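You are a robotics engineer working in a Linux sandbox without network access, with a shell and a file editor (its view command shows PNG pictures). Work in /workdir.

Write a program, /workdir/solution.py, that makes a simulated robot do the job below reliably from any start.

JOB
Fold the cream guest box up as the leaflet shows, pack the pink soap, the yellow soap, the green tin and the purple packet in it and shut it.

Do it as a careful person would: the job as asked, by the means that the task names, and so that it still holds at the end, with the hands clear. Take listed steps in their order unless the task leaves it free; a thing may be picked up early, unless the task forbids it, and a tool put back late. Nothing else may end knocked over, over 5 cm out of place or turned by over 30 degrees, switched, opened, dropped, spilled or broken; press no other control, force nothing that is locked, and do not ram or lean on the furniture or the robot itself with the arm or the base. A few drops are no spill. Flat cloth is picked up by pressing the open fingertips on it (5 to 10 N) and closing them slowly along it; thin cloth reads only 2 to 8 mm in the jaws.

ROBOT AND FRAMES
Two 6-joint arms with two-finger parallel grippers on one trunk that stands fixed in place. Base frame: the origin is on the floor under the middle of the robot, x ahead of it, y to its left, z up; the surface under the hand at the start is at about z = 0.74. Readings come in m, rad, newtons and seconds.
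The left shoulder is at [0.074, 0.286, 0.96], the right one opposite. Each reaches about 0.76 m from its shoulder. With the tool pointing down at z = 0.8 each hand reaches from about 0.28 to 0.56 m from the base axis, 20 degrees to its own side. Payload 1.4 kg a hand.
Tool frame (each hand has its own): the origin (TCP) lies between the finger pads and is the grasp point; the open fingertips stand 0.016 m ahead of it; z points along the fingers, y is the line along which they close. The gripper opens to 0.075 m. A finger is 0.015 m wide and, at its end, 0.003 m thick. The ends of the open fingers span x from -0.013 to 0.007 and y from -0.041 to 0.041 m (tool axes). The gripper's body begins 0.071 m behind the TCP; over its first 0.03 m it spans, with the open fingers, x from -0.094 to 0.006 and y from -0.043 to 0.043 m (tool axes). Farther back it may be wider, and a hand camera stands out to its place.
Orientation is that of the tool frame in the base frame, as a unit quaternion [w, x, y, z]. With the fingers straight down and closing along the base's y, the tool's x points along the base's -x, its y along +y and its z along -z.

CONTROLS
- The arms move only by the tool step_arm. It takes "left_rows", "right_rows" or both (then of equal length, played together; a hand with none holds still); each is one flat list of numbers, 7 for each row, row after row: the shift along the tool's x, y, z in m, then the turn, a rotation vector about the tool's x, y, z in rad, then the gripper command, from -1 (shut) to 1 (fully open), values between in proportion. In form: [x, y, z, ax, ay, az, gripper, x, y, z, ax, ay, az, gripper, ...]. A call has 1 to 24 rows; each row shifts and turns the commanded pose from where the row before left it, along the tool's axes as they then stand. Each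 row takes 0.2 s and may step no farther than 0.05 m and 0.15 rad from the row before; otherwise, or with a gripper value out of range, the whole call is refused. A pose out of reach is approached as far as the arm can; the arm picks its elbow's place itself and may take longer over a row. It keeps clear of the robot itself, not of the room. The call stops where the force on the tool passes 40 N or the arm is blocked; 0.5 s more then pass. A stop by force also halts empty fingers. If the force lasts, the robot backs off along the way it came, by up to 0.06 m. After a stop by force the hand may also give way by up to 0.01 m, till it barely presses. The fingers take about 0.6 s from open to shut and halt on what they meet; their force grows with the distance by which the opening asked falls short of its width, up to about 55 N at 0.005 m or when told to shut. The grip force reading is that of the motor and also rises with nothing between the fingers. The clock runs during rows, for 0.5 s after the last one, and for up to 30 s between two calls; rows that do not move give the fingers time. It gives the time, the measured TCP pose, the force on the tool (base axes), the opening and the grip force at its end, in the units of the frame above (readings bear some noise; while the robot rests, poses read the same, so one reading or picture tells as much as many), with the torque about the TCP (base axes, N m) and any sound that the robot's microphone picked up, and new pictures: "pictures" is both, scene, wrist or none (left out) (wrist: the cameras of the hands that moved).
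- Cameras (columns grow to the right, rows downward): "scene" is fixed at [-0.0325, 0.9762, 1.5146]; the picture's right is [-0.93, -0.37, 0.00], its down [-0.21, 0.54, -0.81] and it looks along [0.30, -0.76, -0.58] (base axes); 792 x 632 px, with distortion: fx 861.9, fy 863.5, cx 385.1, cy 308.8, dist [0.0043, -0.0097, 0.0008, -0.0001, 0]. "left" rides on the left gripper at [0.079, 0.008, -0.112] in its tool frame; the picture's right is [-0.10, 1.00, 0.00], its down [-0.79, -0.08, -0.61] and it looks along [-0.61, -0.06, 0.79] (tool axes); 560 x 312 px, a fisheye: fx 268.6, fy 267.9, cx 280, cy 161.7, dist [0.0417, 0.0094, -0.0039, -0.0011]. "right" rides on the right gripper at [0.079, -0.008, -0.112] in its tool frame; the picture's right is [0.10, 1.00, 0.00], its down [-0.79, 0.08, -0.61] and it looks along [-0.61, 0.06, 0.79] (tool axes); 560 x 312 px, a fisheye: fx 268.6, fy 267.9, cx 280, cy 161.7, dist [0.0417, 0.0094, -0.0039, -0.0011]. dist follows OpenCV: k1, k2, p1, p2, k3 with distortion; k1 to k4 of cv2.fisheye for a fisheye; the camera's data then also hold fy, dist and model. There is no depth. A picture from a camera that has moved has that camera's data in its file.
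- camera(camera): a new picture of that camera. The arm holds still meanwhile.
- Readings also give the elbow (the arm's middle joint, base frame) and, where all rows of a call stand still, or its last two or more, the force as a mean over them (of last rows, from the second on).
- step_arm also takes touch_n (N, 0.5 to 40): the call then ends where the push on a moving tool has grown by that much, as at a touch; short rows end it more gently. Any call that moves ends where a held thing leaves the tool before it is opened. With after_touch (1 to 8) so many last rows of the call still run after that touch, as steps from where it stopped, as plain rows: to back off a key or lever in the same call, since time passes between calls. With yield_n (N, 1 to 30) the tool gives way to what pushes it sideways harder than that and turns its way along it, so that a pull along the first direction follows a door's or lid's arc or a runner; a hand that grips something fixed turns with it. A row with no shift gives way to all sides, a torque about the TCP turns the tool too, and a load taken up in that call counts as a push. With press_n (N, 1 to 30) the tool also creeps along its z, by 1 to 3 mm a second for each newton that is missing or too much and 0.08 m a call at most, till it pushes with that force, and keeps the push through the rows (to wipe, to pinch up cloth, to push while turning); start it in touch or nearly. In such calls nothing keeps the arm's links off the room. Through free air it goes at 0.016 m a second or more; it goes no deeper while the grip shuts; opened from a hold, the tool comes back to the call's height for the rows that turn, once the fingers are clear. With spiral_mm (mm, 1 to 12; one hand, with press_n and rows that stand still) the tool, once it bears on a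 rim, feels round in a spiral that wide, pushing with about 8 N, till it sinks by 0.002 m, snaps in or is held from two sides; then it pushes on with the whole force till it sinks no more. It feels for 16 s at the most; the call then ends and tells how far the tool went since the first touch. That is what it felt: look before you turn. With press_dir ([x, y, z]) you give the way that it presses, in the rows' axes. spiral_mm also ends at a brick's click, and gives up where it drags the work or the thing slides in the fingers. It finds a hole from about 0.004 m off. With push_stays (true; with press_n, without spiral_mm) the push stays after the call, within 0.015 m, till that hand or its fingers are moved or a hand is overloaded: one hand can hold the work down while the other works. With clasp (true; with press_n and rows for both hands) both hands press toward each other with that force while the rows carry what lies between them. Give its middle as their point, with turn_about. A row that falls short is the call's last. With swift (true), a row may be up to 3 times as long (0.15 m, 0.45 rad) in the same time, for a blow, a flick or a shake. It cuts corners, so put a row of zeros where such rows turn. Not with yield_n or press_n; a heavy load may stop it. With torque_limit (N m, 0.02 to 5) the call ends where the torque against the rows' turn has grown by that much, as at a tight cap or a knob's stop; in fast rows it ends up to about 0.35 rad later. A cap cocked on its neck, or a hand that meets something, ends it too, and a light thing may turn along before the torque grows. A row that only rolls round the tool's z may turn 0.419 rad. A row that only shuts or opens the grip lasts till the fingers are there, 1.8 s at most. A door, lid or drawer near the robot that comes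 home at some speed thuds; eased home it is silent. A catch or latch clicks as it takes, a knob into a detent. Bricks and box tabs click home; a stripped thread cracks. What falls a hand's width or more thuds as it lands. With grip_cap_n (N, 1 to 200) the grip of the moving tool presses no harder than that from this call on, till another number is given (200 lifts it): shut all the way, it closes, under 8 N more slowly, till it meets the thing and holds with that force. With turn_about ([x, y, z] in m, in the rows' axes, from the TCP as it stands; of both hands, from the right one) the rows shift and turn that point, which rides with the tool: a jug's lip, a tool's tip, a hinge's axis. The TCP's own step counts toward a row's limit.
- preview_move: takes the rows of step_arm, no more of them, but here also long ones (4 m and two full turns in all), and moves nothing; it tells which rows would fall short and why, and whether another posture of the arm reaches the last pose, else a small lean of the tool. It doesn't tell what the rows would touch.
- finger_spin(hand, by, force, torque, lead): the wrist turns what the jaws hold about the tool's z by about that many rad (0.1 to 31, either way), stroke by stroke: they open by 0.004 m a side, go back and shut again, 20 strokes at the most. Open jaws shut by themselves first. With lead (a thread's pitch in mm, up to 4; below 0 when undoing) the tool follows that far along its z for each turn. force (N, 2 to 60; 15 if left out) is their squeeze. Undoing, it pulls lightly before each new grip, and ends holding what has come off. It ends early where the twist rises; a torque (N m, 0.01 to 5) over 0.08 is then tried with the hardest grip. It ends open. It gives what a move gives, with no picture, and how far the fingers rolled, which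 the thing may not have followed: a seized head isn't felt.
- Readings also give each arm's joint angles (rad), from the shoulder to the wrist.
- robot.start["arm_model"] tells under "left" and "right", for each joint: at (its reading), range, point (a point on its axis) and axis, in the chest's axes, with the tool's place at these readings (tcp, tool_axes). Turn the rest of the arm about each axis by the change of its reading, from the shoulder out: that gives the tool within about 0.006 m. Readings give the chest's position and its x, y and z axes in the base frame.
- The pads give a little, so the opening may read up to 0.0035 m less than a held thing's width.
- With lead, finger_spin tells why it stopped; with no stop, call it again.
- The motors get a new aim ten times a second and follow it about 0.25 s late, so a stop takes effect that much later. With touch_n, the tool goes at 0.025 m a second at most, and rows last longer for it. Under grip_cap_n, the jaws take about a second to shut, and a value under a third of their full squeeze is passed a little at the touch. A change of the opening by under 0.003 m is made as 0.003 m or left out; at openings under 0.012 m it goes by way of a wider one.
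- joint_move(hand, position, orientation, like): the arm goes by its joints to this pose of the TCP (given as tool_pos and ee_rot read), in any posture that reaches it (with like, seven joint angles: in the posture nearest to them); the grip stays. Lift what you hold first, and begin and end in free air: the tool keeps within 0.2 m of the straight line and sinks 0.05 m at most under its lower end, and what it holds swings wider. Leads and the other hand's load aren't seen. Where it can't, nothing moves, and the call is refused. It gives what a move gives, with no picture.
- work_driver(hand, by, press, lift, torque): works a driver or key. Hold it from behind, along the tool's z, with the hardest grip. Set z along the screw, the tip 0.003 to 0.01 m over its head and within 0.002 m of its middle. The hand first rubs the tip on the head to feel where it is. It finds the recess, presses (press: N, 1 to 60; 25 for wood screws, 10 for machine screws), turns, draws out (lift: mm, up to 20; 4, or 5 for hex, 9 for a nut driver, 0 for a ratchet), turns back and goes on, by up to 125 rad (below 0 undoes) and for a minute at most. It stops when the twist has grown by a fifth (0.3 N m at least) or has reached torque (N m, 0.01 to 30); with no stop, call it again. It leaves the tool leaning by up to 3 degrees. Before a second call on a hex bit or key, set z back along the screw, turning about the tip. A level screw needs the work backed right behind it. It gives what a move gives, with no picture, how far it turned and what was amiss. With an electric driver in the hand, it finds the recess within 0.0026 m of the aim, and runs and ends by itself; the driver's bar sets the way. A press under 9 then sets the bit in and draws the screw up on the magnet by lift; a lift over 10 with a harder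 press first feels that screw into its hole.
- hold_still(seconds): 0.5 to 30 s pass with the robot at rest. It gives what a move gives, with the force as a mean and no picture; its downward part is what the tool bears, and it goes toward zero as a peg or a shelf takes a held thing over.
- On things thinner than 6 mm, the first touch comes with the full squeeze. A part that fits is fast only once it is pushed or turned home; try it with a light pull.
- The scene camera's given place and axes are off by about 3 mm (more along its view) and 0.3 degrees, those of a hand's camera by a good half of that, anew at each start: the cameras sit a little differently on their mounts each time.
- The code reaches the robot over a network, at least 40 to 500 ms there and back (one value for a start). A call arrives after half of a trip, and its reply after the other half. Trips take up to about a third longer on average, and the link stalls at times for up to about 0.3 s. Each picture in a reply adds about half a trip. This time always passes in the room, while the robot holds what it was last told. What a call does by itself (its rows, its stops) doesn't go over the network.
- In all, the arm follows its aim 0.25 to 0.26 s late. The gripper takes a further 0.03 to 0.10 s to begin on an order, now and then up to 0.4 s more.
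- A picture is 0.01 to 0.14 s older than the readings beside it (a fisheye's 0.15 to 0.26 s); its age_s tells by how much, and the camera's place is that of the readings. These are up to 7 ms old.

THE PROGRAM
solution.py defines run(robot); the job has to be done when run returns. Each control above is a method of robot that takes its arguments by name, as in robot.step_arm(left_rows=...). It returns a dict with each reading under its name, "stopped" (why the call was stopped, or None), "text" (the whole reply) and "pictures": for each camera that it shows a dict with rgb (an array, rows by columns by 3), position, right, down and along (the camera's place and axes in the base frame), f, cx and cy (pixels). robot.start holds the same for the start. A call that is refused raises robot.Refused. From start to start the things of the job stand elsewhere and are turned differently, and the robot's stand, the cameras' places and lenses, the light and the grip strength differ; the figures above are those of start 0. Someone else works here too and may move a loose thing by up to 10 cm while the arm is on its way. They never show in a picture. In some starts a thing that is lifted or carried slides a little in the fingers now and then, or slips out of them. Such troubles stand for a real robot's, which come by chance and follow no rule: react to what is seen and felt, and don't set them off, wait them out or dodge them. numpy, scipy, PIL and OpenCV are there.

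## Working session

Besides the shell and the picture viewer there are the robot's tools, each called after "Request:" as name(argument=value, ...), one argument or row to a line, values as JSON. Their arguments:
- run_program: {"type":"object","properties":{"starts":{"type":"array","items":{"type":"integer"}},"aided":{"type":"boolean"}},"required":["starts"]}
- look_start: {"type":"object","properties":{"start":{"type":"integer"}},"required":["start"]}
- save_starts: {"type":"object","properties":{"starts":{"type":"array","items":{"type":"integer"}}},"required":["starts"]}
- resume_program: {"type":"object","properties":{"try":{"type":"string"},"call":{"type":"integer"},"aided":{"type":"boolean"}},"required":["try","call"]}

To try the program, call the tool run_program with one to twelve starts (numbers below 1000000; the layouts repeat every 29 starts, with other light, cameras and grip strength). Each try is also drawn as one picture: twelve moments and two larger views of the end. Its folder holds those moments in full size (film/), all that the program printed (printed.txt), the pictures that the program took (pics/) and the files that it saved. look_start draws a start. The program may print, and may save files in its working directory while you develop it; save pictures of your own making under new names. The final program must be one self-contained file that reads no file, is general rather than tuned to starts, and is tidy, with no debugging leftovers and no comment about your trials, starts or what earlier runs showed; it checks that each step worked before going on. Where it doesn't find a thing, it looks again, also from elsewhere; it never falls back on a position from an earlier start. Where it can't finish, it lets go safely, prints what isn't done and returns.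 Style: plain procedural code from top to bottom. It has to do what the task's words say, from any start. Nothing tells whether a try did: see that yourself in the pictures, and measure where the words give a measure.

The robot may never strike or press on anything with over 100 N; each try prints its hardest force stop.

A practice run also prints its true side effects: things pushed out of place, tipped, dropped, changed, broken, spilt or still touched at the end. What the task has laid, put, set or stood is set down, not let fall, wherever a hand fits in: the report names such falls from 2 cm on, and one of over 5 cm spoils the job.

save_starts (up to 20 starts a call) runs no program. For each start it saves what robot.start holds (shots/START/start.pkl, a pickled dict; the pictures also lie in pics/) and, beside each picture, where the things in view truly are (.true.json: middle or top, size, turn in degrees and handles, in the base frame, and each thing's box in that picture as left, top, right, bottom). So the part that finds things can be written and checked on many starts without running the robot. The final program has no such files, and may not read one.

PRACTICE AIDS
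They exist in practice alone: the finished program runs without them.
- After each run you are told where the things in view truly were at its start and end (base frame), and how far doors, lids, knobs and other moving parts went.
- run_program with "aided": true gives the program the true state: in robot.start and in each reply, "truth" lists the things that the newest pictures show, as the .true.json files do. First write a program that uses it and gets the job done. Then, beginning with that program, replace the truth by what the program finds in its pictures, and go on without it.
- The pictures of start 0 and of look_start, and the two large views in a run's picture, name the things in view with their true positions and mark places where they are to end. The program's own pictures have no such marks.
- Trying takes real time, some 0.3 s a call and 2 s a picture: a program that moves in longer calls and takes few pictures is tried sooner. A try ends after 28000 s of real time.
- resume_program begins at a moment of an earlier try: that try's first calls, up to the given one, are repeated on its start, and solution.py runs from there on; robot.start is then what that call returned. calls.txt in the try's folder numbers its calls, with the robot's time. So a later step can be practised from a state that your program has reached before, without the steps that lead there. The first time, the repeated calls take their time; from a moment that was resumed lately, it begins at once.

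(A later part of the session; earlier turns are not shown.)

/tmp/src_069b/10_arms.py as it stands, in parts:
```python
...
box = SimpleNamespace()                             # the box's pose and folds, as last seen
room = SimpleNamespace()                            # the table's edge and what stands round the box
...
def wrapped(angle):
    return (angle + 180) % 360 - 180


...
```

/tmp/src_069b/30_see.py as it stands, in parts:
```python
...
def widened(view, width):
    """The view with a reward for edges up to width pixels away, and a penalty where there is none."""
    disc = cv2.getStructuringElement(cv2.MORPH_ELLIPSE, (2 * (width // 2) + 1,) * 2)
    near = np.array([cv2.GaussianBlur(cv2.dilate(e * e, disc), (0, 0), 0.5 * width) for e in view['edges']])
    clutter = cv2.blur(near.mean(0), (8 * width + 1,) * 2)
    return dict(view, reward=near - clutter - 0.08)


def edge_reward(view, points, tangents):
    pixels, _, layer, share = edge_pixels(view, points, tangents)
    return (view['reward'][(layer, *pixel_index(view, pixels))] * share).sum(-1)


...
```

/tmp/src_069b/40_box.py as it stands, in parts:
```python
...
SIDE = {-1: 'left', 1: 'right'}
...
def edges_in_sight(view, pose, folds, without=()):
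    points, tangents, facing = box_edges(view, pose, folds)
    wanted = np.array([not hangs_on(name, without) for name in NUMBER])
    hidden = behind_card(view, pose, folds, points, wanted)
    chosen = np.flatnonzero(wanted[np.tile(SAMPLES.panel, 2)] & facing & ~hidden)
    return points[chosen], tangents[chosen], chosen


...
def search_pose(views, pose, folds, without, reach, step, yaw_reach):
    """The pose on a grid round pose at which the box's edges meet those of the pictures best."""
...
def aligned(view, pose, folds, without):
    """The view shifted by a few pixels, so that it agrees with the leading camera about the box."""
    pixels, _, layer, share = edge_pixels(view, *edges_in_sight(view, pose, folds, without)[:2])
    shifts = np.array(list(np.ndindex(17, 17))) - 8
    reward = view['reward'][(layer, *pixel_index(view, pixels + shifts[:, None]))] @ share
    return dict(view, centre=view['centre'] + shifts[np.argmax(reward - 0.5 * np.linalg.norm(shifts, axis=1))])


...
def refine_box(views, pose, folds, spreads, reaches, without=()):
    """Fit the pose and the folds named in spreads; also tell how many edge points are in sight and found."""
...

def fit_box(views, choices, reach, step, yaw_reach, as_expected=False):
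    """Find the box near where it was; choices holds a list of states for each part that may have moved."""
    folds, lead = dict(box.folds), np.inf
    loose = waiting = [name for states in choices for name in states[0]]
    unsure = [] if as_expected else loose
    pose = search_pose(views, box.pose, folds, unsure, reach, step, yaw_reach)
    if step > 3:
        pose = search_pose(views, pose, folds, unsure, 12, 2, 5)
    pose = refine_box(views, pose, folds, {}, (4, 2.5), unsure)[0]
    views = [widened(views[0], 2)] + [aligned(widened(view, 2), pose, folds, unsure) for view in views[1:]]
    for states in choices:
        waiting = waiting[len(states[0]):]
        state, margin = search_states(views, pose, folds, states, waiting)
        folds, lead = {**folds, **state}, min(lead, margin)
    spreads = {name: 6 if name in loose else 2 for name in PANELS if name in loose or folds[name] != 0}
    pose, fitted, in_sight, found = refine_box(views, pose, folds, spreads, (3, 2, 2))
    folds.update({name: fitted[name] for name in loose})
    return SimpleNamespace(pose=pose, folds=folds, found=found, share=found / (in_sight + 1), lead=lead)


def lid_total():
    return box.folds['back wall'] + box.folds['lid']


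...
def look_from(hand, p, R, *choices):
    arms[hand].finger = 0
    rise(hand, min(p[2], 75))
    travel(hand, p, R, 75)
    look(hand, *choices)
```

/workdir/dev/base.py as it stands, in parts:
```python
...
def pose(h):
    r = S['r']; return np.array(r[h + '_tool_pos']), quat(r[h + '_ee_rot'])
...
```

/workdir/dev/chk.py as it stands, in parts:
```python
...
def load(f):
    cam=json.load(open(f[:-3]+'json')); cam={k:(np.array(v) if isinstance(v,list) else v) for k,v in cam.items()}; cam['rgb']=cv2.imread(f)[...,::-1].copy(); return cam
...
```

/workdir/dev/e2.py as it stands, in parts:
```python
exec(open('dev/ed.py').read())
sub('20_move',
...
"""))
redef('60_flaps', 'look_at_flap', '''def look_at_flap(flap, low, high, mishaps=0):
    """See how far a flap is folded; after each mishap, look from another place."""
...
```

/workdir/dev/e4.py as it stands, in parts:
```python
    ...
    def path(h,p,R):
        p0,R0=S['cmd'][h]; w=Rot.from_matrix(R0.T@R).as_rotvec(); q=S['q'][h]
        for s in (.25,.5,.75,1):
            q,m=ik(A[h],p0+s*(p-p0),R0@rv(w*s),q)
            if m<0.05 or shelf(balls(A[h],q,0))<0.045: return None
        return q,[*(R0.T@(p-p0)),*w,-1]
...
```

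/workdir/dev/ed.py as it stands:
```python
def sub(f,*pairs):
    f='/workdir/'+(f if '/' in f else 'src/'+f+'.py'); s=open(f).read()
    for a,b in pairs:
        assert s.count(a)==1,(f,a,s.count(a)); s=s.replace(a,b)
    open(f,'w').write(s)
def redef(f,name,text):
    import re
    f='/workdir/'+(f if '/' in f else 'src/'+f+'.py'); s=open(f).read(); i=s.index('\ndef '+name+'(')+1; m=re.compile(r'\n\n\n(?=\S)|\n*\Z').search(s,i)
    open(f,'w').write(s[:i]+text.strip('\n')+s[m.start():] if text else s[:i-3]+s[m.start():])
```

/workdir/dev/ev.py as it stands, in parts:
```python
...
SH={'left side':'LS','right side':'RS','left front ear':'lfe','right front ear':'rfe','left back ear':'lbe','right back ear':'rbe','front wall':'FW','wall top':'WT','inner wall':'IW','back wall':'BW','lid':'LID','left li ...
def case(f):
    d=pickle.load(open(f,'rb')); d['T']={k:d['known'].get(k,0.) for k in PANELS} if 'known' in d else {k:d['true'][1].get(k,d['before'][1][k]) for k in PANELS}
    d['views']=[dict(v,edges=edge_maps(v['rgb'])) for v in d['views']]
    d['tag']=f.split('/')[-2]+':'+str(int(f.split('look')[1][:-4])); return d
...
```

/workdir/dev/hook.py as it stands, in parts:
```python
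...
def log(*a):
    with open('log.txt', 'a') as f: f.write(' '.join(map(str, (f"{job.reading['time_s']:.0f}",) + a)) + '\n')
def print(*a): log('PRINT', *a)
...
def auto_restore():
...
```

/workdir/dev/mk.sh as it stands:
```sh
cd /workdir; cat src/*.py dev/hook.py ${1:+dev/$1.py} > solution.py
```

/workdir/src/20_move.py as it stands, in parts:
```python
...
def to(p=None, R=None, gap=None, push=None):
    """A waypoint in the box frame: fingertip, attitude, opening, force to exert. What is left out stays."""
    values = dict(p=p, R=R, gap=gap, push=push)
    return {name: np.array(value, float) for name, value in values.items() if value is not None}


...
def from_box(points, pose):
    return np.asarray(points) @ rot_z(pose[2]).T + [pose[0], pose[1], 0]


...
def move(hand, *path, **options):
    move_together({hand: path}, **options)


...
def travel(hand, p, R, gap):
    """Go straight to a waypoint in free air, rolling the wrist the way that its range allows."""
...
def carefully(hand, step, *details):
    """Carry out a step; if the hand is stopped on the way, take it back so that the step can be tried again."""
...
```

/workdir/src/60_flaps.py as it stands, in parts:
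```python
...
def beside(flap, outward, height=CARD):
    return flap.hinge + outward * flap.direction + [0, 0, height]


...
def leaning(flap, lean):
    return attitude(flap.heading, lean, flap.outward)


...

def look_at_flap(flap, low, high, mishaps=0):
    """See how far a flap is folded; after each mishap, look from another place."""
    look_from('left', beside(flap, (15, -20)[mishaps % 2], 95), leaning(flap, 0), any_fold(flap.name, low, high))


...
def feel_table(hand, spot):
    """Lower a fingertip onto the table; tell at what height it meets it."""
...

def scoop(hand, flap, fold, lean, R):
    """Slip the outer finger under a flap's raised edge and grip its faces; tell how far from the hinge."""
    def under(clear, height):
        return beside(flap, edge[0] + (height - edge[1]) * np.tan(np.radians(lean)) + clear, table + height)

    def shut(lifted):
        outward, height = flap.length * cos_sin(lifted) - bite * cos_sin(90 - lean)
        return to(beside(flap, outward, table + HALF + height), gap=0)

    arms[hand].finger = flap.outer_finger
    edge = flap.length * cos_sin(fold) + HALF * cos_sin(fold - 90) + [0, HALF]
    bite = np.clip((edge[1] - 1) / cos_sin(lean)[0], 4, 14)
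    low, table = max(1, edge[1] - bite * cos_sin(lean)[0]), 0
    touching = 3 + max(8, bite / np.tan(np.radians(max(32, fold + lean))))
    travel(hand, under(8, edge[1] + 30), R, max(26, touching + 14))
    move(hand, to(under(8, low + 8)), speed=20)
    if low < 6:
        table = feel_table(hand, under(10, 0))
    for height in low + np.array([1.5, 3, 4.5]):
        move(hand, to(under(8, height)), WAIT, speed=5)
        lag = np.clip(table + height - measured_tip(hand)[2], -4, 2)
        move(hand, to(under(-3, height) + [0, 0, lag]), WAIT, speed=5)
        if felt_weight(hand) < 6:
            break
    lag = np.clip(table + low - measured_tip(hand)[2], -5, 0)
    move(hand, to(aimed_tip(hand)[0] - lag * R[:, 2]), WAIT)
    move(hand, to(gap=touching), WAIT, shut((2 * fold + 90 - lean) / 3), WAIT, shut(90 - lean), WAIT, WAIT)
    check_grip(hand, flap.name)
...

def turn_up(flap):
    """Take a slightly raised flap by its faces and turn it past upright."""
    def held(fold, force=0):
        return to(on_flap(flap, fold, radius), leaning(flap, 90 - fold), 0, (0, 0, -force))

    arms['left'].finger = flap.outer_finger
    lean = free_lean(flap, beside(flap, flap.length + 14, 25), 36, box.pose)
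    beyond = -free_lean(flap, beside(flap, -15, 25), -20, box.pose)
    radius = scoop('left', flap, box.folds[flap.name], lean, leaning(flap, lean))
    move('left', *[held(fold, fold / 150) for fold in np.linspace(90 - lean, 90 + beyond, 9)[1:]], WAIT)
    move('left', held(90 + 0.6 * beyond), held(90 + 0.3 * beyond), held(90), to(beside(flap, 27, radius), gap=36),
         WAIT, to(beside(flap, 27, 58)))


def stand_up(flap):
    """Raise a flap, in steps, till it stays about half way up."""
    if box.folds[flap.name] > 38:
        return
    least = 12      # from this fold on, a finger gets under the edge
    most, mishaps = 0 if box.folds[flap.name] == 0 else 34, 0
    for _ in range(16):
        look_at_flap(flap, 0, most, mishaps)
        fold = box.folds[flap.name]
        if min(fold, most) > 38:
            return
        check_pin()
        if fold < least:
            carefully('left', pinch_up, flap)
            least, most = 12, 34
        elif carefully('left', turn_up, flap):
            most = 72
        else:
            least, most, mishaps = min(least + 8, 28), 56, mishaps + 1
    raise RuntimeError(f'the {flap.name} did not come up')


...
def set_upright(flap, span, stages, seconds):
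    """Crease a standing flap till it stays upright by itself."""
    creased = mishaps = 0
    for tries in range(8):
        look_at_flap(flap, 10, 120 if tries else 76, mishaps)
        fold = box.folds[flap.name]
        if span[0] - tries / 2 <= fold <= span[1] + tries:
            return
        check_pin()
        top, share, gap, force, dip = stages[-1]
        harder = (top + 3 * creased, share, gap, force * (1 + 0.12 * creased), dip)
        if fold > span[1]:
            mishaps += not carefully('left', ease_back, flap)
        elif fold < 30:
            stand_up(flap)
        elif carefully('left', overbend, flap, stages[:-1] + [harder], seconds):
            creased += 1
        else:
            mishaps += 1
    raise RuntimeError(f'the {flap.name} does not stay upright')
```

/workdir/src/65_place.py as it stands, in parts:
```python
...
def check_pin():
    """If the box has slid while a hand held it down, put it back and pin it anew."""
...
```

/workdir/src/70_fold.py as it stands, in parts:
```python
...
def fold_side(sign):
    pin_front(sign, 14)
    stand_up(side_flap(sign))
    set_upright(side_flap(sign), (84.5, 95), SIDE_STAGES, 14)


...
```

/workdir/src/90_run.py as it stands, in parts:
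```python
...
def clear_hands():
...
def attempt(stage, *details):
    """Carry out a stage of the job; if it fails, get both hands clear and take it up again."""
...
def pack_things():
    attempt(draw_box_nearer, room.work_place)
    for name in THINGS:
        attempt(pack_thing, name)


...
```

```bash
cd /workdir; grep "LOOK" runs/072_start154/log.txt | awk '$1>=620 && $1<1060' | cut -c1-130 | grep "lw\|rw\|LF"; awk '$1>=1060 && $1<=1240' runs/072_start154/log.txt | cut -c1-190
```

```text
639 LOOK27 381,148,-2 e-0.7,-0.5,0.5 241/0.59/99  lw=2
656 LOOK28 383,148,-1 e-2.8,-0.5,0.3 273/0.64/16  lw=27(19)
679 LOOK29 385,152,-2 e-4.5,-0.9,-0.3 262/0.60/26  lw=52(54)
682 LOOK30 384,153,-2 e-3.5,-1.8,-0.2 277/0.65/22  lw=53(54)
714 LOOK31 383,151,-4 e0.3,1.3,-0.4 243/0.55/8  lw=90(71)
718 LOOK32 384,152,-3 e-0.8,0.6,-0.6 255/0.60/99  rw=0(0)
735 LOOK33 385,152,-4 e-1.7,-0.7,-0.5 337/0.72/13  rw=18(18)
757 LOOK34 384,152,-3 e-1.4,-0.4,-1.0 254/0.54/6 253/0.54/5  rw=53(53)
766 LOOK35 385,151,-3 e-2.5,0.2,-0.7 267/0.57/10  rw=54(53)
798 LOOK36 387,151,-4 e-4.4,-0.0,-0.6 275/0.53/25 303/0.59/34  rw=103(103)
858 LOOK40 384,151,-3 e-0.7,0.6,-0.7 506/0.60/42  BW=21(20) LID=4 rw=103(89)
941 LOOK43 383,79,-4 e-1.3,-2.3,0.2 248/0.56/99  lw=90(71)
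1060 FIND20 purp 43,-17 e-0,2,14 yaw85(86) tilt0
1060 MARK shut_lid call 660
1066 . lower_lid r:-2.3,-70.1,30.2 F-0,-1,1 g0.0/35  
1070 . lower_lid l:0.9,196.5,84.9 F1,-0,1 g75.1/0  
1072 . lower_lid l:0.3,157.5,84.6 F1,0,-0 g75.1/0  
1076 . lower_lid l:-1.0,23.7,85.6 F-1,3,4 g74.8/0 r:-1.6,-66.3,32.6 F0,-1,-0 g0.0/34 box0,5,-0 lbe=90 rbe=90 BW=91 LID=46
1078 . lower_lid l:0.9,16.2,84.3 F-1,7,11 g74.8/0 r:0.2,-72.4,28.7 F1,-1,-0 g0.0/36 box2,-1,-1 lbe=92 rbe=93
1078 PRINT shutting was stopped: a wing does not go in
1080 . release_l l:2.3,9.6,83.8 F-1,3,6 g75.1/0 r:-2.1,-110.2,68.5 F1,1,-0 g0.0/35 box3,-10,-2 lw=66
1082 . release_l l:0.4,133.8,161.3 F-1,1,-1 g75.1/0 box2,-28,-1 LID=23
1090 LOOK47 382,44,-5 e-1.3,3.5,0.2 331/0.64/3  BW=54(50) LID=17(23) lw=90(66) rw=103(89) fl=46(54)
1098 . lower_lid r:-2.6,-69.1,30.6 F-0,-0,0 g0.0/35 box-1,4,0 lbe=87 BW=50
1101 . lower_lid l:1.5,170.5,92.1 F-2,-0,1 g75.1/0 box-1,4,0 
1103 . lower_lid l:-0.0,129.5,92.9 F1,0,-1 g75.1/0 box-1,4,0 
1107 . lower_lid l:0.9,24.1,85.9 F-1,2,4 g74.8/0 r:-1.8,-65.4,32.3 F-1,-1,1 g0.0/35 box-2,7,-1 lbe=90 rbe=90 BW=91 LID=46
1108 . lower_lid l:1.1,19.9,84.0 F0,6,9 g74.8/0 r:-1.4,-67.3,30.9 F-0,-1,-0 g0.0/34 box-0,5,-1 lbe=92 rbe=94
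1108 PRINT shutting was stopped: a wing does not go in
1110 . release_l l:3.2,11.2,83.0 F-1,2,5 g75.1/0 r:-2.3,-110.0,70.0 F-1,-1,-0 g0.0/35 box0,-5,-3 LID=48
1113 . release_l l:0.8,135.3,159.8 F-4,-1,0 g75.1/0 box0,-11,-2 LID=25 lw=56
1121 LOOK48 382,29,-7 e-1.2,3.9,0.2 354/0.70/18  BW=57(50) LID=16(25) lw=90(56) rw=103(89) fl=46(54)
1128 . lower_lid r:-1.1,-69.3,31.1 F0,-0,1 g0.0/39 box-1,4,0 BW=50
1132 . lower_lid l:0.2,164.1,94.9 F0,0,1 g75.1/0 box-1,4,0 lbe=87
1134 . lower_lid l:0.3,124.2,94.8 F-1,0,1 g75.1/0 box-1,4,0 
1138 . lower_lid l:-0.1,20.7,83.8 F-1,1,4 g74.8/0 r:-1.8,-66.6,31.9 F0,-1,-1 g0.0/39 box-1,5,0 lbe=90 rbe=90 BW=91 LID=48
1139 . lower_lid l:0.3,16.4,80.0 F-1,3,4 g74.8/0 r:-0.8,-67.9,30.8 F-0,-1,-1 g0.0/39 box-1,4,0 lbe=93 rbe=95 LID=51
1139 PRINT shutting was stopped: a wing does not go in
1141 . release_l l:0.3,12.5,74.6 F-1,2,4 g75.1/0 r:-2.5,-109.9,68.8 F2,1,-1 g0.0/39 box-1,4,0 rbe=94 LID=58
1144 . release_l l:-0.2,135.3,157.6 F-1,-0,-0 g75.1/0 box-1,4,0 LID=29
1152 LOOK49 382,29,-7 e-1.5,3.2,0.2 328/0.68/9  BW=58(50) LID=20(29) lw=90(56) rw=103(89) fl=38(54)
1152 PRINT shut_lid is begun again: the lid does not stay shut
1162 MARK shut_lid call 711
1166 . lower_lid r:-2.0,-69.9,31.4 F0,-1,0 g0.0/39 box-2,3,0 lbe=87 rbe=88 BW=50
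1171 . lower_lid l:-1.1,152.9,95.5 F0,1,1 g75.1/0 box-2,3,0 
1172 . lower_lid l:0.6,113.6,96.7 F0,0,0 g75.1/0 box-2,3,0 
1176 . lower_lid l:-0.2,20.9,84.5 F-3,1,4 g75.1/0 r:-2.5,-66.6,32.6 F-0,-1,-0 g0.0/39 box-2,5,-1 lbe=90 rbe=90 BW=90 LID=48
1177 . lower_lid l:0.2,12.9,75.5 F-1,1,5 g75.1/0 r:-1.6,-67.2,31.9 F0,-1,0 g0.0/40 box-2,4,0 lbe=93 rbe=95 LID=57
1179 . lower_lid r:-2.6,-124.6,45.4 F1,2,0 g0.0/40 box-2,4,0 LID=59
1179 MARK tuck_flap call 720
1182 LOOK50 383,31,-7 e-2.3,2.1,-1.0 329/0.66/3  BW=91(91) LID=58(59) lw=90(32) fl=60(54)
1185 . tuck_flap l:-1.0,7.5,70.1 F-1,1,3 g75.1/0 box-2,2,-1 rbe=93 LID=63 lw=26
1185 PRINT shutting was stopped: the lid is not where its flap can be tucked in
1187 . release_l l:-0.2,8.8,70.7 F0,0,2 g75.1/0 r:-4.0,-112.1,68.1 F-1,-1,1 g75.1/0 box-2,2,-1 
1190 . release_l l:0.3,134.0,159.6 F3,1,-0 g75.1/0 box-2,2,-1 lbe=87 BW=51 LID=34 lw=49
1197 LOOK51 383,31,-8 e-2.7,2.0,-0.5 325/0.68/8  BW=56(51) LID=30(34) lw=90(49) rw=103(89) fl=59(54)
1204 . lower_lid r:-2.6,-70.2,30.2 F-1,-1,0 g0.0/39 box-3,2,-1 rbe=88
1208 . lower_lid l:-1.4,138.7,96.6 F-2,0,0 g75.1/0 box-3,2,-1 
1209 . lower_lid l:-0.3,99.4,97.3 F2,1,1 g75.1/0 box-3,2,-1 BW=52
1212 . lower_lid l:0.8,19.9,82.5 F-3,1,3 g75.1/0 r:-2.9,-67.1,31.0 F-0,-2,0 g0.0/40 box-2,5,-1 lbe=89 rbe=89 BW=88 LID=54
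1214 . lower_lid l:0.7,8.8,69.3 F-2,1,4 g75.1/0 r:-2.7,-67.4,30.8 F-1,-1,1 g0.0/39 box-2,5,-1 BW=91 LID=64
1215 . lower_lid r:-2.3,-125.0,42.7 F1,1,-0 g0.0/40 box-2,5,-1 
1215 MARK tuck_flap call 743
1218 LOOK52 382,22,-7 e-1.8,14.0,-0.7 284/0.57/4  BW=76(91) LID=78(64) lw=90(24) fl=60(54)
1222 . tuck_flap l:0.4,10.1,66.8 F-0,1,2 g75.1/0 box-2,7,-1 LID=66 lw=21
1225 . tuck_flap r:-2.1,-66.4,90.3 F-0,-1,1 g0.0/39 box-2,7,-1 
1226 . tuck_flap r:-2.7,-62.2,83.9 F-1,-1,2 g0.0/40 box-2,7,-1 
1228 . together l:-0.4,6.2,65.2 F-0,1,1 g75.1/0 r:-2.0,-55.8,68.1 F0,-1,2 g0.0/40 box-2,8,0 LID=70 lw=16 fl=74
1229 . together l:-0.5,6.1,64.6 F-1,3,2 g75.1/0 r:-2.2,-48.5,56.1 F-1,-4,2 g0.0/39 box-2,9,0 LID=72 lw=12 fl=103
1231 . together l:-0.4,5.2,59.3 F-1,3,2 g75.1/0 r:-1.7,-47.4,48.9 F1,-3,2 g0.0/40 box-2,9,0 LID=74 lw=9 fl=106
1232 . together l:-0.3,3.9,53.9 F-1,3,2 g75.1/0 r:-1.7,-47.4,39.5 F-0,-3,1 g0.0/39 box-2,9,0 LID=78 lw=3
1233 . together l:-1.0,7.3,62.3 F1,2,-1 g75.1/0 r:-2.2,-45.1,52.6 F-1,-4,1 g0.0/40 box-2,10,-1 BW=89 LID=73 lw=12
1234 . together l:-0.5,6.6,59.2 F-0,5,3 g75.1/0 r:-1.8,-44.1,48.0 F-2,-5,1 g0.0/39 box-2,10,-1 LID=75 lw=9 fl=110
1236 . together l:-0.4,5.1,53.9 F-1,4,3 g75.1/0 r:-2.0,-44.6,39.4 F0,-5,0 g0.0/40 box-2,10,-1 LID=79 lw=3
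1237 . together l:-1.0,7.5,62.1 F-0,3,-0 g75.1/0 r:-2.3,-43.1,52.3 F0,-3,-0 g0.0/39 box-2,10,-1 LID=74 lw=12
1238 . together l:-0.2,6.3,59.4 F-0,5,3 g75.1/0 r:-2.0,-42.5,48.5 F-1,-3,1 g0.0/39 box-2,10,-1 LID=76 lw=9 fl=115
1239 . together l:-0.2,4.7,54.7 F-1,5,4 g75.1/0 r:-2.1,-44.5,41.1 F-1,-5,1 g0.0/39 box-2,10,-1 LID=79 lw=4 fl=111
1239 PRINT shutting was stopped: the lid flap does not go in
```

```bash
cd /workdir; export OMP_NUM_THREADS=1 OPENBLAS_NUM_THREADS=1; cat dev/sl.py dev/ev.py; python3 dev/sl.py 072_start154:31 072_start154:36; python3 - <<'E'
import glob,re
for k in ('lw','rw','LS','RS'):
    o=[]
    for f in sorted(glob.glob('/workdir/runs/06[79]_*/log.txt')+glob.glob('/workdir/runs/072_*/log.txt')):
        t=open(f).read().split('MARK fold_lid' if k[1]=='w' else 'MARK fold_front')[0]; m=re.findall(r'LOOK\d+ .* '+k+r'=(\d+)\((\d+)\)',t)
        if m: o.append('/'.join(m[-1]))
    print(k,*o)
E
```

```text
"""show looks: python3 dev/sl.py run_start:n ..."""
exec(open('/workdir/dev/load.py').read())
ims=[]
for a in sys.argv[1:]:
    r,n=a.split(':'); d=pickle.load(open(f'/workdir/runs/{r}/look{int(n):02d}.pkl','rb'))
    ims+=[draw(dict(v,edges=edge_maps(v['rgb'])),*d['after']) for v in d['views']]
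sheet(ims,3,560)
"""replay saved looks: python3 dev/ev.py 'glob' [part nparts]"""
exec(open('/workdir/dev/load.py').read())
SH={'left side':'LS','right side':'RS','left front ear':'lfe','right front ear':'rfe','left back ear':'lbe','right back ear':'rbe','front wall':'FW','wall top':'WT','inner wall':'IW','back wall':'BW','lid':'LID','left lid wing':'lw','right lid wing':'rw','lid flap':'fl'}
def case(f):
    d=pickle.load(open(f,'rb')); d['T']={k:d['known'].get(k,0.) for k in PANELS} if 'known' in d else {k:d['true'][1].get(k,d['before'][1][k]) for k in PANELS}
    d['views']=[dict(v,edges=edge_maps(v['rgb'])) for v in d['views']]
    d['tag']=f.split('/')[-2]+':'+str(int(f.split('look')[1][:-4])); return d
if __name__=='__main__':
    fs=sorted(sum((glob.glob(f'/workdir/runs/{g}/look*.pkl') for g in sys.argv[1].split(',')),[]))
    if len(sys.argv)>2: fs=fs[int(sys.argv[2])::int(sys.argv[3])]
    E=[]
    for f in fs:
        d=case(f); T=d['T']
        if not d['loose']: continue
        if isinstance(d['loose'],dict):
            ch=[any_fold(k,*v) for k,v in d['loose'].items()]
            if 'front wall' in d['loose']: ch=[FRONT_STATES]
        else: ch=d['loose']
        d['loose']=[k for s in ch for k in s[0]]
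        box.pose=d['before'][0]; box.folds={k:(v if k in d['loose'] or abs(v-T[k])<7 else T[k]) for k,v in d['before'][1].items()}
        if np.linalg.norm((box.pose-d['true'][0])[:2])>20: box.pose=d['true'][0]+[8,-8,3]
        t0=time.time(); r=fit_box(d['views'],ch,24,3,12); p,fo=r.pose,r.folds; t0=time.time()-t0
        e=max(abs(fo[k]-T[k]) for k in d['loose']); ep=np.r_[(p-d['true'][0])[:2],wrapped(p[2]-d['true'][0][2])]; E.append(e)
        if e>5 or abs(ep).max()>5 or r.lead<5 or r.share<.56: print(d['tag'],ep,f'{t0:.0f}s {r.share:.2f} lead{r.lead:.1f}',*[f'{SH[k]}={fo[k]:.0f}({T[k]:.0f})' for k in d['loose']])
    print(len(E),np.percentile(E,[50,75,90]))
lw 90/71 98/93 91/92 97/98 96/91 90/89 94/94 91/92 98/92 93/91 92/91
rw 103/103 97/102 103/102 97/97 96/97 101/101 102/103 101/102 97/101 102/102 100/100
LS 90/86 86/84 89/84 82/82 87/83 86/83 87/84 87/85 86/84 87/84 87/84 88/88 87/85 88/88 85/86 88/85 87/84 88/84 88/84 88/87 88/85 88/85 87/84 87/84 87/83 88/85 88/86 84/85 88/85 88/85 88/85 88/85 86/84 86/85 86/85 89/85
RS 90/95 88/88 84/87 55/54 88/86 87/88 85/86 84/84 85/86 87/87 87/87 85/84 88/88 87/87 86/88 86/86 86/87 85/85 87/88 87/87 87/88 87/88 88/88 87/87 87/87 89/89 88/88 85/86 88/88 92/92 87/88 87/87 24/23 87/87 84/88 90/91
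```

View /workdir/v/a.jpg

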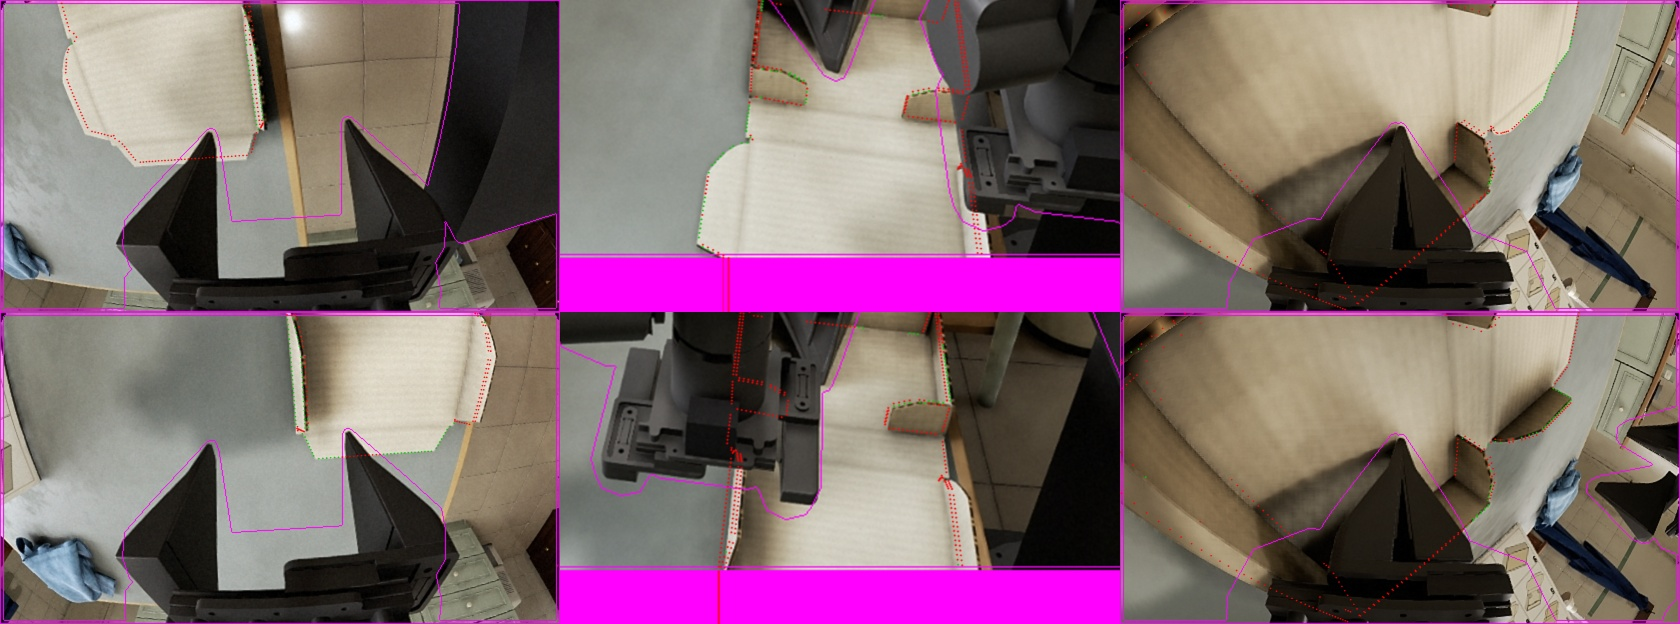

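```bash
cd /workdir; grep "CAL\|SURVEY\|PLAN" runs/072_start154/log.txt; awk '$1>=629 && $1<=714' runs/072_start154/log.txt | cut -c1-150 | grep -v "unpin"; for f in runs/069_*/log.txt runs/072_*/log.txt; do echo -n "$(echo $f | cut -c15-17):"; grep "pinch_up" $f | grep ",2[2-6] g" | awk '{split($4,a,","); k=sprintf("%d,%d",substr(a[1],3)/60,a[2]/100); if(!(k in s)){s[k]=1; printf " %s", a[3]}}'; echo -n " | "; done; cat src/50_cal.py
```

```text
33 CAL l n3 res0.42 r n4 res0.46 -1.3,0.3,0.4 1.6,-0.6,0.2
49 SURVEY 296 684
49 PLAN 523,106,77 -> 390,150,77 left side -90 work 385,145,0
70 PLAN 429,140,79 -> 429,140,79 right side -90 work 385,145,0
134 CAL l n8 res0.54 r n10 res0.63 -0.1,0.7,-2.2 1.4,0.5,-0.9
629 LOOK26 384,149,-1 e-4.5,-1.2,-1.0 416/0.69/99 
629 MARK fold_wing call 385
634 . pin r:8.4,21.9,11.5 F1,1,-0 g0.0/39 box-5,-1,-1 
636 . pin r:13.4,19.5,3.2 F-2,1,22 g0.0/39 box-4,-1,0 
639 LOOK27 381,148,-2 e-0.7,-0.5,0.5 241/0.59/99  lw=2
643 . pinch_up l:-73.7,178.1,9.4 F-1,0,1 g45.6/0  
646 . pinch_up l:-76.8,179.0,3.6 F-0,1,23 g36.4/2  
648 . pinch_up l:-76.4,179.3,3.4 F-4,3,27 g35.7/20  
650 . pinch_up l:-77.8,178.1,3.1 F-3,-1,26 g33.0/6  lw=45
651 . pinch_up l:-77.6,179.3,3.2 F0,1,25 g34.0/11  lw=20
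654 . pinch_up l:-77.0,178.1,30.4 F1,-0,-2 g43.9/0  
656 LOOK28 383,148,-1 e-2.8,-0.5,0.3 273/0.64/16  lw=27(19)
661 . scoop l:-118.6,176.8,9.5 F-1,1,1 g27.5/0 box-3,-1,0 
662 . feel_tabl l:-118.0,177.2,0.5 F0,1,1 g27.5/0 box-3,-1,0 
663 . feel_tabl l:-116.1,177.1,-1.4 F-1,-0,1 g27.5/0 box-3,-1,0 
664 . feel_tabl l:-114.5,177.3,-2.8 F-0,2,2 g27.5/0 box-3,-1,0 lw=16
665 . feel_tabl l:-113.0,177.5,-3.7 F-1,-1,2 g27.5/0 box-3,-1,0 
666 . feel_tabl l:-110.5,178.0,-4.9 F-1,1,2 g27.5/0 box-3,-1,0 
667 . scoop l:-113.9,177.8,-1.0 F0,0,-0 g27.5/0 box-3,-1,0 
669 . scoop l:-106.0,177.3,-4.3 F-2,-0,0 g27.5/0 box-3,-1,0 
670 . scoop l:-106.0,177.3,-4.3 F-1,1,1 g27.5/1 box-3,-1,0 
672 . scoop l:-96.0,177.2,9.5 F-0,-1,-1 g2.0/51 box-8,2,2 WT=91 IW=88 BW=2 lw=67
674 . turn_up l:-78.9,185.8,18.2 F-6,2,3 g2.4/51 box-3,6,-2 BW=-0 LID=3 lw=103
676 . turn_up l:-108.3,177.5,58.8 F0,0,-1 g36.0/0 box-3,3,-1 lw=54
679 LOOK29 385,152,-2 e-4.5,-0.9,-0.3 262/0.60/26  lw=52(54)
682 LOOK30 384,153,-2 e-3.5,-1.8,-0.2 277/0.65/22  lw=53(54)
686 . scoop l:-109.1,177.8,18.4 F1,0,0 g26.2/0 box-4,-2,-0 
687 . scoop l:-108.3,177.9,11.9 F1,-0,0 g26.2/0 box-4,-2,-0 LID=0
689 . scoop l:-99.8,177.3,12.1 F-1,0,1 g26.2/0 box-4,-2,-0 
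690 . scoop l:-99.8,177.3,12.1 F-1,0,0 g26.2/0 box-4,-2,-0 
692 . scoop l:-86.1,177.8,16.7 F-2,-1,0 g2.0/51 box-4,-1,-0 lw=78
692 . grip_upri l:-84.6,178.4,16.6 F-1,-1,-3 g2.0/51 box-4,-1,-0 BW=2 LID=-2 lw=90
695 . overbend l:-77.5,177.3,12.9 F-4,-1,3 g2.0/51 box-4,-1,-0 lw=125
698 . overbend l:-67.8,179.5,11.4 F-1,1,8 g16.7/3 box-1,-1,-2 BW=-0 LID=0 lw=131
699 . overbend l:-76.2,178.6,5.1 F-0,1,-1 g22.8/0 box-1,-1,-2 lw=91
712 . overbend l:-90.4,178.0,60.2 F1,-0,-1 g22.8/0 box-1,-1,-2 lw=71
714 LOOK31 383,151,-4 e0.3,1.3,-0.4 243/0.55/8  lw=90(71)
714 MARK fold_wing call 443
116: 6.7 6.4 7.1 2.4 3.0 3.9 | 118: 1.4 4.8 5.7 1.7 1.7 2.7 | 121: 1.3 2.8 3.6 1.4 0.7 3.1 | 122: 2.2 1.0 2.5 4.5 | 124: 2.1 2.3 6.6 | 128: 3.0 3.2 3.1 4.6 4.0 4.5 5.2 | 130: 1.9 1.5 2.5 0.6 1.9 1.8 | 131: 5.1 3.7 4.0 2.2 4.5 3.9 | 132: 1.0 1.0 2.2 2.3 1.2 0.3 0.8 | 135: 0.5 1.9 3.6 -0.0 0.5 1.0 | 136: 3.2 3.5 3.8 2.4 2.4 3.5 | 139: 1.3 0.3 2.2 1.5 -0.7 0.9 | 154: 0.3 1.6 -0.6 -0.5 3.6 -0.3 2.0 | 155: 1.1 4.2 4.3 4.1 1.1 1.6 2.6 | 156: 5.8 2.9 5.6 3.2 3.1 3.9 | 162: -0.7 0.5 0.9 -2.2 -1.5 | 163: 2.1 2.0 4.4 2.3 1.8 1.9 | 166: 2.2 1.6 2.5 2.7 1.6 1.6 1.8 | 167: 2.5 2.0 3.0 3.1 1.4 1.5 1.9 | 169: 2.1 2.3 3.2 3.0 1.2 1.9 3.0 | 170: -0.4 -0.4 | 171: 1.4 1.0 2.0 1.6 2.2 0.5 1.4 | 172: 1.6 3.2 3.5 3.9 0.9 1.8 1.5 | 173: 0.8 0.4 2.4 2.7 0.9 -0.6 -0.2 | 

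# ---------------------------------------------------------------------------------- calibration

MIDDLE = np.array([0, 52.0, 0])     # of the flat blank
ASIDE = {'left': (290, 430, 180), 'right': (300, -260, 180)}
# Heading, lean, direction of the lean and distance from the blank.
CALIBRATION_POSES = {
    'left': [(0, 0, 0, 150), (-90, 20, 180, 120), (0, 30, 90, 110), (90, 20, 0, 120), (105, 0, 0, 80),
             (80, 25, 180, 90), (45, 25, -90, 100), (-45, 0, 0, 70), (-90, 25, 0, 90), (-110, 10, 90, 130)],
    'right': [(0, 25, -100, 140), (-30, 40, -110, 110), (80, 30, -90, 130), (130, 25, -130, 110), (150, 30, -100, 100),
              (90, 45, -120, 90), (60, 10, -120, 100), (15, 45, -85, 80), (0, 20, 180, 90), (-45, 25, -140, 120)]}


def travel_over(hand, p, R, gap=75):
    """Travel to a waypoint that is given in the robot's frame."""
    arms[hand].finger = 0
    rise(hand, min(p[2], 75))
    travel(hand, into_box(p, box.pose), rot_z(-box.pose[2]) @ R, gap)


def step_aside(hand):
    travel_over(hand, ASIDE[hand], attitude(0))


def match_blank(view):
    """Pair points on the flat blank's rim with pixels, though the camera's pose is some degrees off."""
    points, tangents, _ = edges_in_sight(view, box.pose, box.folds)
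    wide = widened(view, 5)
    shifts = np.array([(u, v) for u in range(-48, 49, 3) for v in range(-48, 49, 3)])
    best, best_reward = view, -np.inf
    for roll in np.radians(np.arange(-8, 9, 2)):
        pixels, _, layer, _ = edge_pixels(turned(view, [0, 0, roll]), points[::2], tangents[::2])
        index = pixel_index(view, pixels + shifts[:, None])
        reward = (wide['reward'][(layer, *index)] * ~view['hidden'][index]).sum(1)
        if reward.max() > best_reward:
            u, v = shifts[reward.argmax()] / view['focal']
            best, best_reward = turned(turned(view, [0, 0, roll]), [v, -u, 0]), reward.max()

    def moved(x):
        return dict(turned(best, x[3:]), p=best['p'] + x[:3])

    def misfit(x):
        return ((project(moved(x), points) - pixels) * normals).sum(1)

    x = np.zeros(6)
    for reach in (10, 8, 6, 4, 3, 2.5, 2, 2):
        pixels, normals, clear = nearest_edges(moved(x), points, tangents, reach)
        x = robust_fit(misfit, clear, x, np.zeros(6), np.array([15, 15, 15, 0.1, 0.1, 0.1]), 0.3 * reach)
    good = (abs(misfit(x)) < 1.3) & (clear > 0.1)
    if good.sum() < max(60, 0.55 * (edge_pixels(moved(x), points, tangents)[3] > 0).sum()):
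        return None
    camera = {key: value for key, value in moved(x).items() if key not in ('rgb', 'edges', 'hidden')}
    return dict(camera, points=points[good], pixels=pixels[good], normals=normals[good], clear=clear[good])


def fit_arm(hand, sightings):
    """Find the arm's errors from its sightings of the blank, and use them from now on."""
    def misfit(errors):
        return np.concatenate([((project({**s, **hand_camera(hand, s['q'], errors)}, s['points']) - s['pixels'])
                                * s['normals']).sum(1) for s in sightings])

    arm = arms[hand]
    spread = np.array([0.02, 0.015, 0.015, 0.06, 0.05, 0.05, 15, 15, 5, 0.02, 0.02] + [1.5] * 3 + [0.003] * 3)
    weights = 0.1 * np.concatenate([s['clear'] for s in sightings])
    for tolerance in (50, 3, 1):
        arm.errors = robust_fit(misfit, weights, arm.errors, np.zeros(17), spread, tolerance)
    arm.chain = corrected_chain(arm.nominal, arm.errors)
    return np.median(abs(misfit(arm.errors)))


def find_blank():
    """Search the whole table for the flat blank, with the scene camera or else with the left hand's."""
    for camera, hand_y in (('scene', None), ('scene', 430), ('left', 180), ('left', 60), ('left', 320)):
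        if hand_y:
            step_aside('right')
            travel_over('left', (340, hand_y, 240), attitude(0, 12, 180))
        view = take_view(camera)
        box.pose = np.array([450.0, 140, 0])
        box.pose = fit_box([view], (), 220, 10, 180).pose
        if match_blank(view):
            return
    raise RuntimeError('the flat box was not found')


def calibrate(count):
    """Show the blank to each hand from count poses, and so learn where the hands and cameras truly are."""
    for _ in range(3):
        x, y, _ = from_box(MIDDLE, box.pose)
        good = True
        for hand, spot in (('right', (min(x, 430), min(y - 100, 110), 0)), ('left', (min(x, 440), y, 0))):
            step_aside(OTHER[hand])
            sightings, misfit = [], np.inf
            for heading, lean, toward, distance in CALIBRATION_POSES[hand][:count]:
                R = attitude(heading, lean, toward)
                p = spot - distance * R[:, 2]
                if can_hold(hand, p, R, np.zeros(3)):
                    travel_over(hand, p, R)
                    sighting = match_blank(take_view(hand))
                    if sighting:
                        sightings.append(sighting)
                        misfit = fit_arm(hand, sightings)
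            good = good and len(sightings) >= count / 2 and misfit < 1.5
        before = box.pose
        if good:
            look('left')
        if good and np.linalg.norm(box.pose - before) < 3:
            sighting = match_blank(take_view('scene'))
            if sighting:
                room.scene_camera = dict(p=sighting['p'], R=sighting['R'])
            return
        for hand in HANDS:
            arms[hand].errors, arms[hand].chain = np.zeros(17), arms[hand].nominal
        find_blank()
    raise RuntimeError('the hands could not be calibrated on the flat box')
```

```bash
cd /workdir; export OMP_NUM_THREADS=1 OPENBLAS_NUM_THREADS=1; cat > dev/cz.py <<'E'
__name__='x'; exec(open('/workdir/dev/ev.py').read())
for a in sys.argv[1:]:
    r,ns=a.split(':')
    for n in ns.split(','):
        d=case(f'/workdir/runs/{r}/look{int(n):02d}.pkl'); v=d['views'][0]; w=widened(v,2); pose=d['true'][0]; P,T,_=edges_in_sight(v,pose,d['T']); best=[]
        sh=np.array([(x,y,z) for x in range(-10,11,1) for y in range(-12,13,2) for z in range(-20,21,2)],float)
        R=edge_reward(w,P[::2]+sh[:,None],T[::2]); print(d['tag'],'cam',v['p'],'scene shift',sh[R.argmax()],f"{R.max():.0f} vs {R[(sh[:,2]==0)].max():.0f}",'q',np.degrees(v['q']).round())
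E
python3 dev/cz.py 072_start154:9,12,27,28,29,30,31,32,33,34,35,36,37 072_start170:10,11,13
```

```text
072_start154:9 cam [487.5 224.9 225.8] scene shift [ 1.  2. -2.] 33 vs 32 q [ 26.  45.  70.  63.  89. -64.]
072_start154:12 cam [282.6 224.4 227.2] scene shift [ 1.  2. -2.] 41 vs 39 q [ 45.  11. 123.  45.  89. -45.]
072_start154:27 cam [279.  250.3 226.6] scene shift [4. 2. 4.] 22 vs 16 q [-18.  -1. 136.  44.  89.  71.]
072_start154:28 cam [278.  250.9 225.1] scene shift [6. 2. 4.] 29 vs 23 q [-18.  -1. 136.  44.  89.  70.]
072_start154:29 cam [279.8 249.3 225.8] scene shift [3. 0. 0.] 22 vs 22 q [-18.  -1. 136.  43.  89.  71.]
072_start154:30 cam [282.4 254.8 225.3] scene shift [ 4.  0. -2.] 23 vs 21 q [-19.   1. 135.  44.  89.  70.]
072_start154:31 cam [281.5 255.8 225.1] scene shift [3. 2. 2.] 25 vs 20 q [-19.   1. 135.  44.  89.  69.]
072_start154:32 cam [478.8 245.5 225.6] scene shift [ 4. -2.  0.] 28 vs 28 q [-9. 40. 81. 58. 88. 78.]
072_start154:33 cam [480.3 247.7 226. ] scene shift [1. 0. 0.] 34 vs 34 q [-9. 40. 81. 59. 88. 78.]
072_start154:34 cam [480.3 246.8 225.3] scene shift [ 3.  0. -2.] 26 vs 25 q [-9. 40. 81. 59. 89. 78.]
072_start154:35 cam [477.4 246.8 224.2] scene shift [ 2.  0. -2.] 25 vs 22 q [-9. 39. 82. 58. 89. 78.]
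072_start154:36 cam [479.3 246.7 225.4] scene shift [3. 0. 0.] 35 vs 35 q [-9. 39. 81. 58. 89. 78.]
072_start154:37 cam [324.5 406.9 226.2] scene shift [3. 2. 2.] 39 vs 37 q [-13.  31.  96.  53.  89. -16.]
072_start170:10 cam [497.3 221.1 225.2] scene shift [-2. -2. -2.] 44 vs 39 q [ 27.  43.  74.  57.  89. -66.]
072_start170:11 cam [499.  221.6 224.2] scene shift [-2.  0. -2.] 60 vs 55 q [ 27.  44.  74.  57.  89. -66.]
072_start170:13 cam [460.7 225.9 223. ] scene shift [-3.  0. -2.] 51 vs 43 q [ 28.  36.  87.  51.  89. -64.]
```

```bash
cd /workdir; export OMP_NUM_THREADS=1 OPENBLAS_NUM_THREADS=1; python3 - <<'E'
exec(open('dev/ed.py').read())
sub('60_flaps',("def scoop(hand, flap, fold, lean, R):","def scoop(hand, flap, fold, lean, R, berth=8):"),
("""    travel(hand, under(8, edge[1] + 30), R, max(26, touching + 14))
    move(hand, to(under(8, low + 8)), speed=20)
    if low < 6:
        table = feel_table(hand, under(10, 0))
""","""    travel(hand, under(berth, edge[1] + 30), R, berth + max(18, touching + 6))
    move(hand, to(under(berth, low + 8)), speed=20)
    if low < 6 and from_box(under(berth + 2, 0), box.pose)[0] > room.near_edge:
        table = feel_table(hand, under(berth + 2, 0))
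"""),("to(under(8, height))","to(under(berth, height))"),
("def turn_up(flap):","def turn_up(flap, berth):"),("lean, leaning(flap, lean))\n    move('left', *[held","lean, leaning(flap, lean), berth)\n    move('left', *[held"),
("carefully('left', turn_up, flap)","carefully('left', turn_up, flap, (9, 12, 17)[mishaps % 3])"),
("""        look_at_flap(flap, 10, 120 if tries else 76, mishaps)
        fold = box.folds[flap.name]
        if span[0] - tries / 2 <= fold <= span[1] + tries:
            return
        check_pin()
""","""        if seen_upright(mishaps, tries) and seen_upright(mishaps + 1, tries + 8):
            return
        fold = box.folds[flap.name]
        check_pin()
"""),("""    creased = mishaps = 0
    for tries in range(8):
""","""    def seen_upright(viewpoint, leeway):
        look_at_flap(flap, 10, 120 if tries else 76, viewpoint)
        return span[0] - leeway / 2 <= box.folds[flap.name] <= span[1] + leeway

    creased = mishaps = 0
    for tries in range(8):
"""),('''def look_at_flap(flap, low, high, mishaps=0):
    """See how far a flap is folded; after each mishap, look from another place."""
    look_from('left', beside(flap, (15, -20)[mishaps % 2], 95),''','''def look_at_flap(flap, low, high, viewpoint=0):
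    """See how far a flap is folded, from one of two places."""
    look_from('left', beside(flap, (15, -20)[viewpoint % 2], 95),'''))
E
grep -n "turn_up\|look_at_flap\|near_edge" src/*.py | cut -c1-150
cat > dev/cmp.py <<'E'
"""compare variants of fit_box on saved looks: python3 dev/cmp.py tag 'globs' stride"""
__name__='x'; exec(open('/workdir/dev/ev.py').read()); __name__='__main__'
if os.path.exists(f'/workdir/dev/var_{sys.argv[1]}.py'): exec(open(f'/workdir/dev/var_{sys.argv[1]}.py').read())
def one(f):
    d=case(f); T=d['T']; ch=d['loose']; loose=[k for s in ch for k in s[0]]
    if d['true'][0] is None or int(f[-6:-4])<3: return None
    box.pose=d['before'][0]; box.folds=dict(d['before'][1])
    if np.linalg.norm((box.pose-d['true'][0])[:2])>20 or abs(wrapped(box.pose[2]-d['true'][0][2]))>9: box.pose=d['true'][0]+[8,-8,3]
    r=fit_box(d['views'],ch,24,3,12,as_expected=lid_total()>140)
    return d['tag'],max([abs(r.folds[k]-T[k]) for k in loose]+[0]),np.linalg.norm((r.pose-d['true'][0])[:2]),r.share,r.lead,' '.join(f'{SH[k]}={r.folds[k]:.0f}({T[k]:.0f})' for k in loose)
import multiprocessing
fs=sorted(sum((glob.glob(f'/workdir/runs/{g}/look*.pkl') for g in sys.argv[2].split(',')),[]))[::int(sys.argv[3])]
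pickle.dump([x for x in multiprocessing.Pool(2).map(one,fs,4) if x],open(f'/tmp/cmp_{sys.argv[1]}.pkl','wb'))
E
python3 - <<'E'
s=open('/workdir/src/40_box.py').read(); a=s.index('def fit_box'); b=s.index('def lid_total'); t=s[a:b]
old=t[t.index("    pose = refine_box(views, pose, folds, {}, (4, 2.5)"):t.index("    for states in choices:")]
open('/workdir/dev/var_b.py','w').write(t.replace(old,'''    pose = search_pose(views[:1], pose, folds, unsure, 6, 2, 2)
    views = [widened(view, 2) for view in views]
    for reaches in ((4, 2.5), ()):
        agreeing = views[:1] + [aligned(view, pose, folds, unsure) for view in views[1:]]
        if reaches: pose = refine_box(agreeing, pose, folds, {}, reaches, unsure)[0]
    views = agreeing
'''))
open('/workdir/dev/var_c.py','w').write(t.replace(old,"    pose = search_pose(views[:1], pose, folds, unsure, 6, 2, 2)\n"+old))
E
cat > dev/cmq.py <<'E'
import pickle,sys,numpy as np
R={k:pickle.load(open(f'/tmp/cmp_{k}.pkl','rb')) for k in sys.argv[1:]}
for k,r in R.items():
    A=np.array([x[1:4] for x in r]); print(k,len(r),'fold>5,8,12:',[(A[:,0]>t).sum().item() for t in (5,8,12)],'pose>3,5,8:',[(A[:,1]>t).sum().item() for t in (3,5,8)],'share %.3f'%A[:,2].mean())
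for rows in zip(*R.values()):
    if any(x[1]>10 or x[2]>6.5 for x in rows): print(rows[0][0][9:],*[f'| {x[2]:.0f}mm {x[3]:.2f}/{min(x[4],99):.0f} {x[5]}' for x in rows])
E
(for v in a b c; do python3 dev/cmp.py $v '072_*' 1; done; echo done) > /tmp/cmp.log 2>&1 &
cat dev/x5.py; cat > dev/x6.py <<'E'
def main():
    name = auto_restore()
    if name == 'fold_side': fold_side(1)
    elif name == 'pack_things': pack_things(); attempt(shut_lid); clear_hands()
    elif name == 'fold_wing':
        for sign in SIDE: attempt(fold_wing, sign)
        attempt(fold_lid)
E
sh dev/mk.sh x6; grep "MARK fold_side" runs/072_start170/log.txt
```

```text
src/60_flaps.py:55:def look_at_flap(flap, low, high, viewpoint=0):
src/60_flaps.py:139:    if low < 6 and from_box(under(berth + 2, 0), box.pose)[0] > room.near_edge:
src/60_flaps.py:159:def turn_up(flap, berth):
src/60_flaps.py:180:        look_at_flap(flap, 0, most, mishaps)
src/60_flaps.py:188:        elif carefully('left', turn_up, flap, (9, 12, 17)[mishaps % 3]):
src/60_flaps.py:245:        look_at_flap(flap, 10, 120 if tries else 76, viewpoint)
src/65_place.py:30:    room.near_edge = CELL_X[line & (CELL_X < box.pose[0] - 60)].max(initial=150)
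src/65_place.py:31:    busy[CELL_X < room.near_edge + 14] = False
src/65_place.py:54:        overhang = max(0, room.near_edge + 88 - pose[0])
src/65_place.py:70:                overhang = max(0, room.near_edge + 10 - from_box((126 * sign, 0, 0), pose)[0])
src/70_fold.py:103:        look_at_flap(FRONT_FLAP, -4, 50)
src/80_pack.py:211:    room.work_place = np.array([np.clip(room.near_edge + 92, min(x, 370), x), y - 70, 0])
def main():
    step = auto_restore(); job.clicks = getattr(job, 'clicks', 0)
    if step == 'fold_front': fold_front(); hold_still(20); log('FINAL', changed(), job.clicks)
    elif step == 'lock_front': carefully('right', lock_front); hold_still(20); log('FINAL', changed(), job.clicks)
    else: shut_lid(); print('done'); clear_hands()
155 MARK fold_side call 103
261 MARK fold_side call 168
583 MARK fold_side call 401
907 MARK fold_side call 639
```

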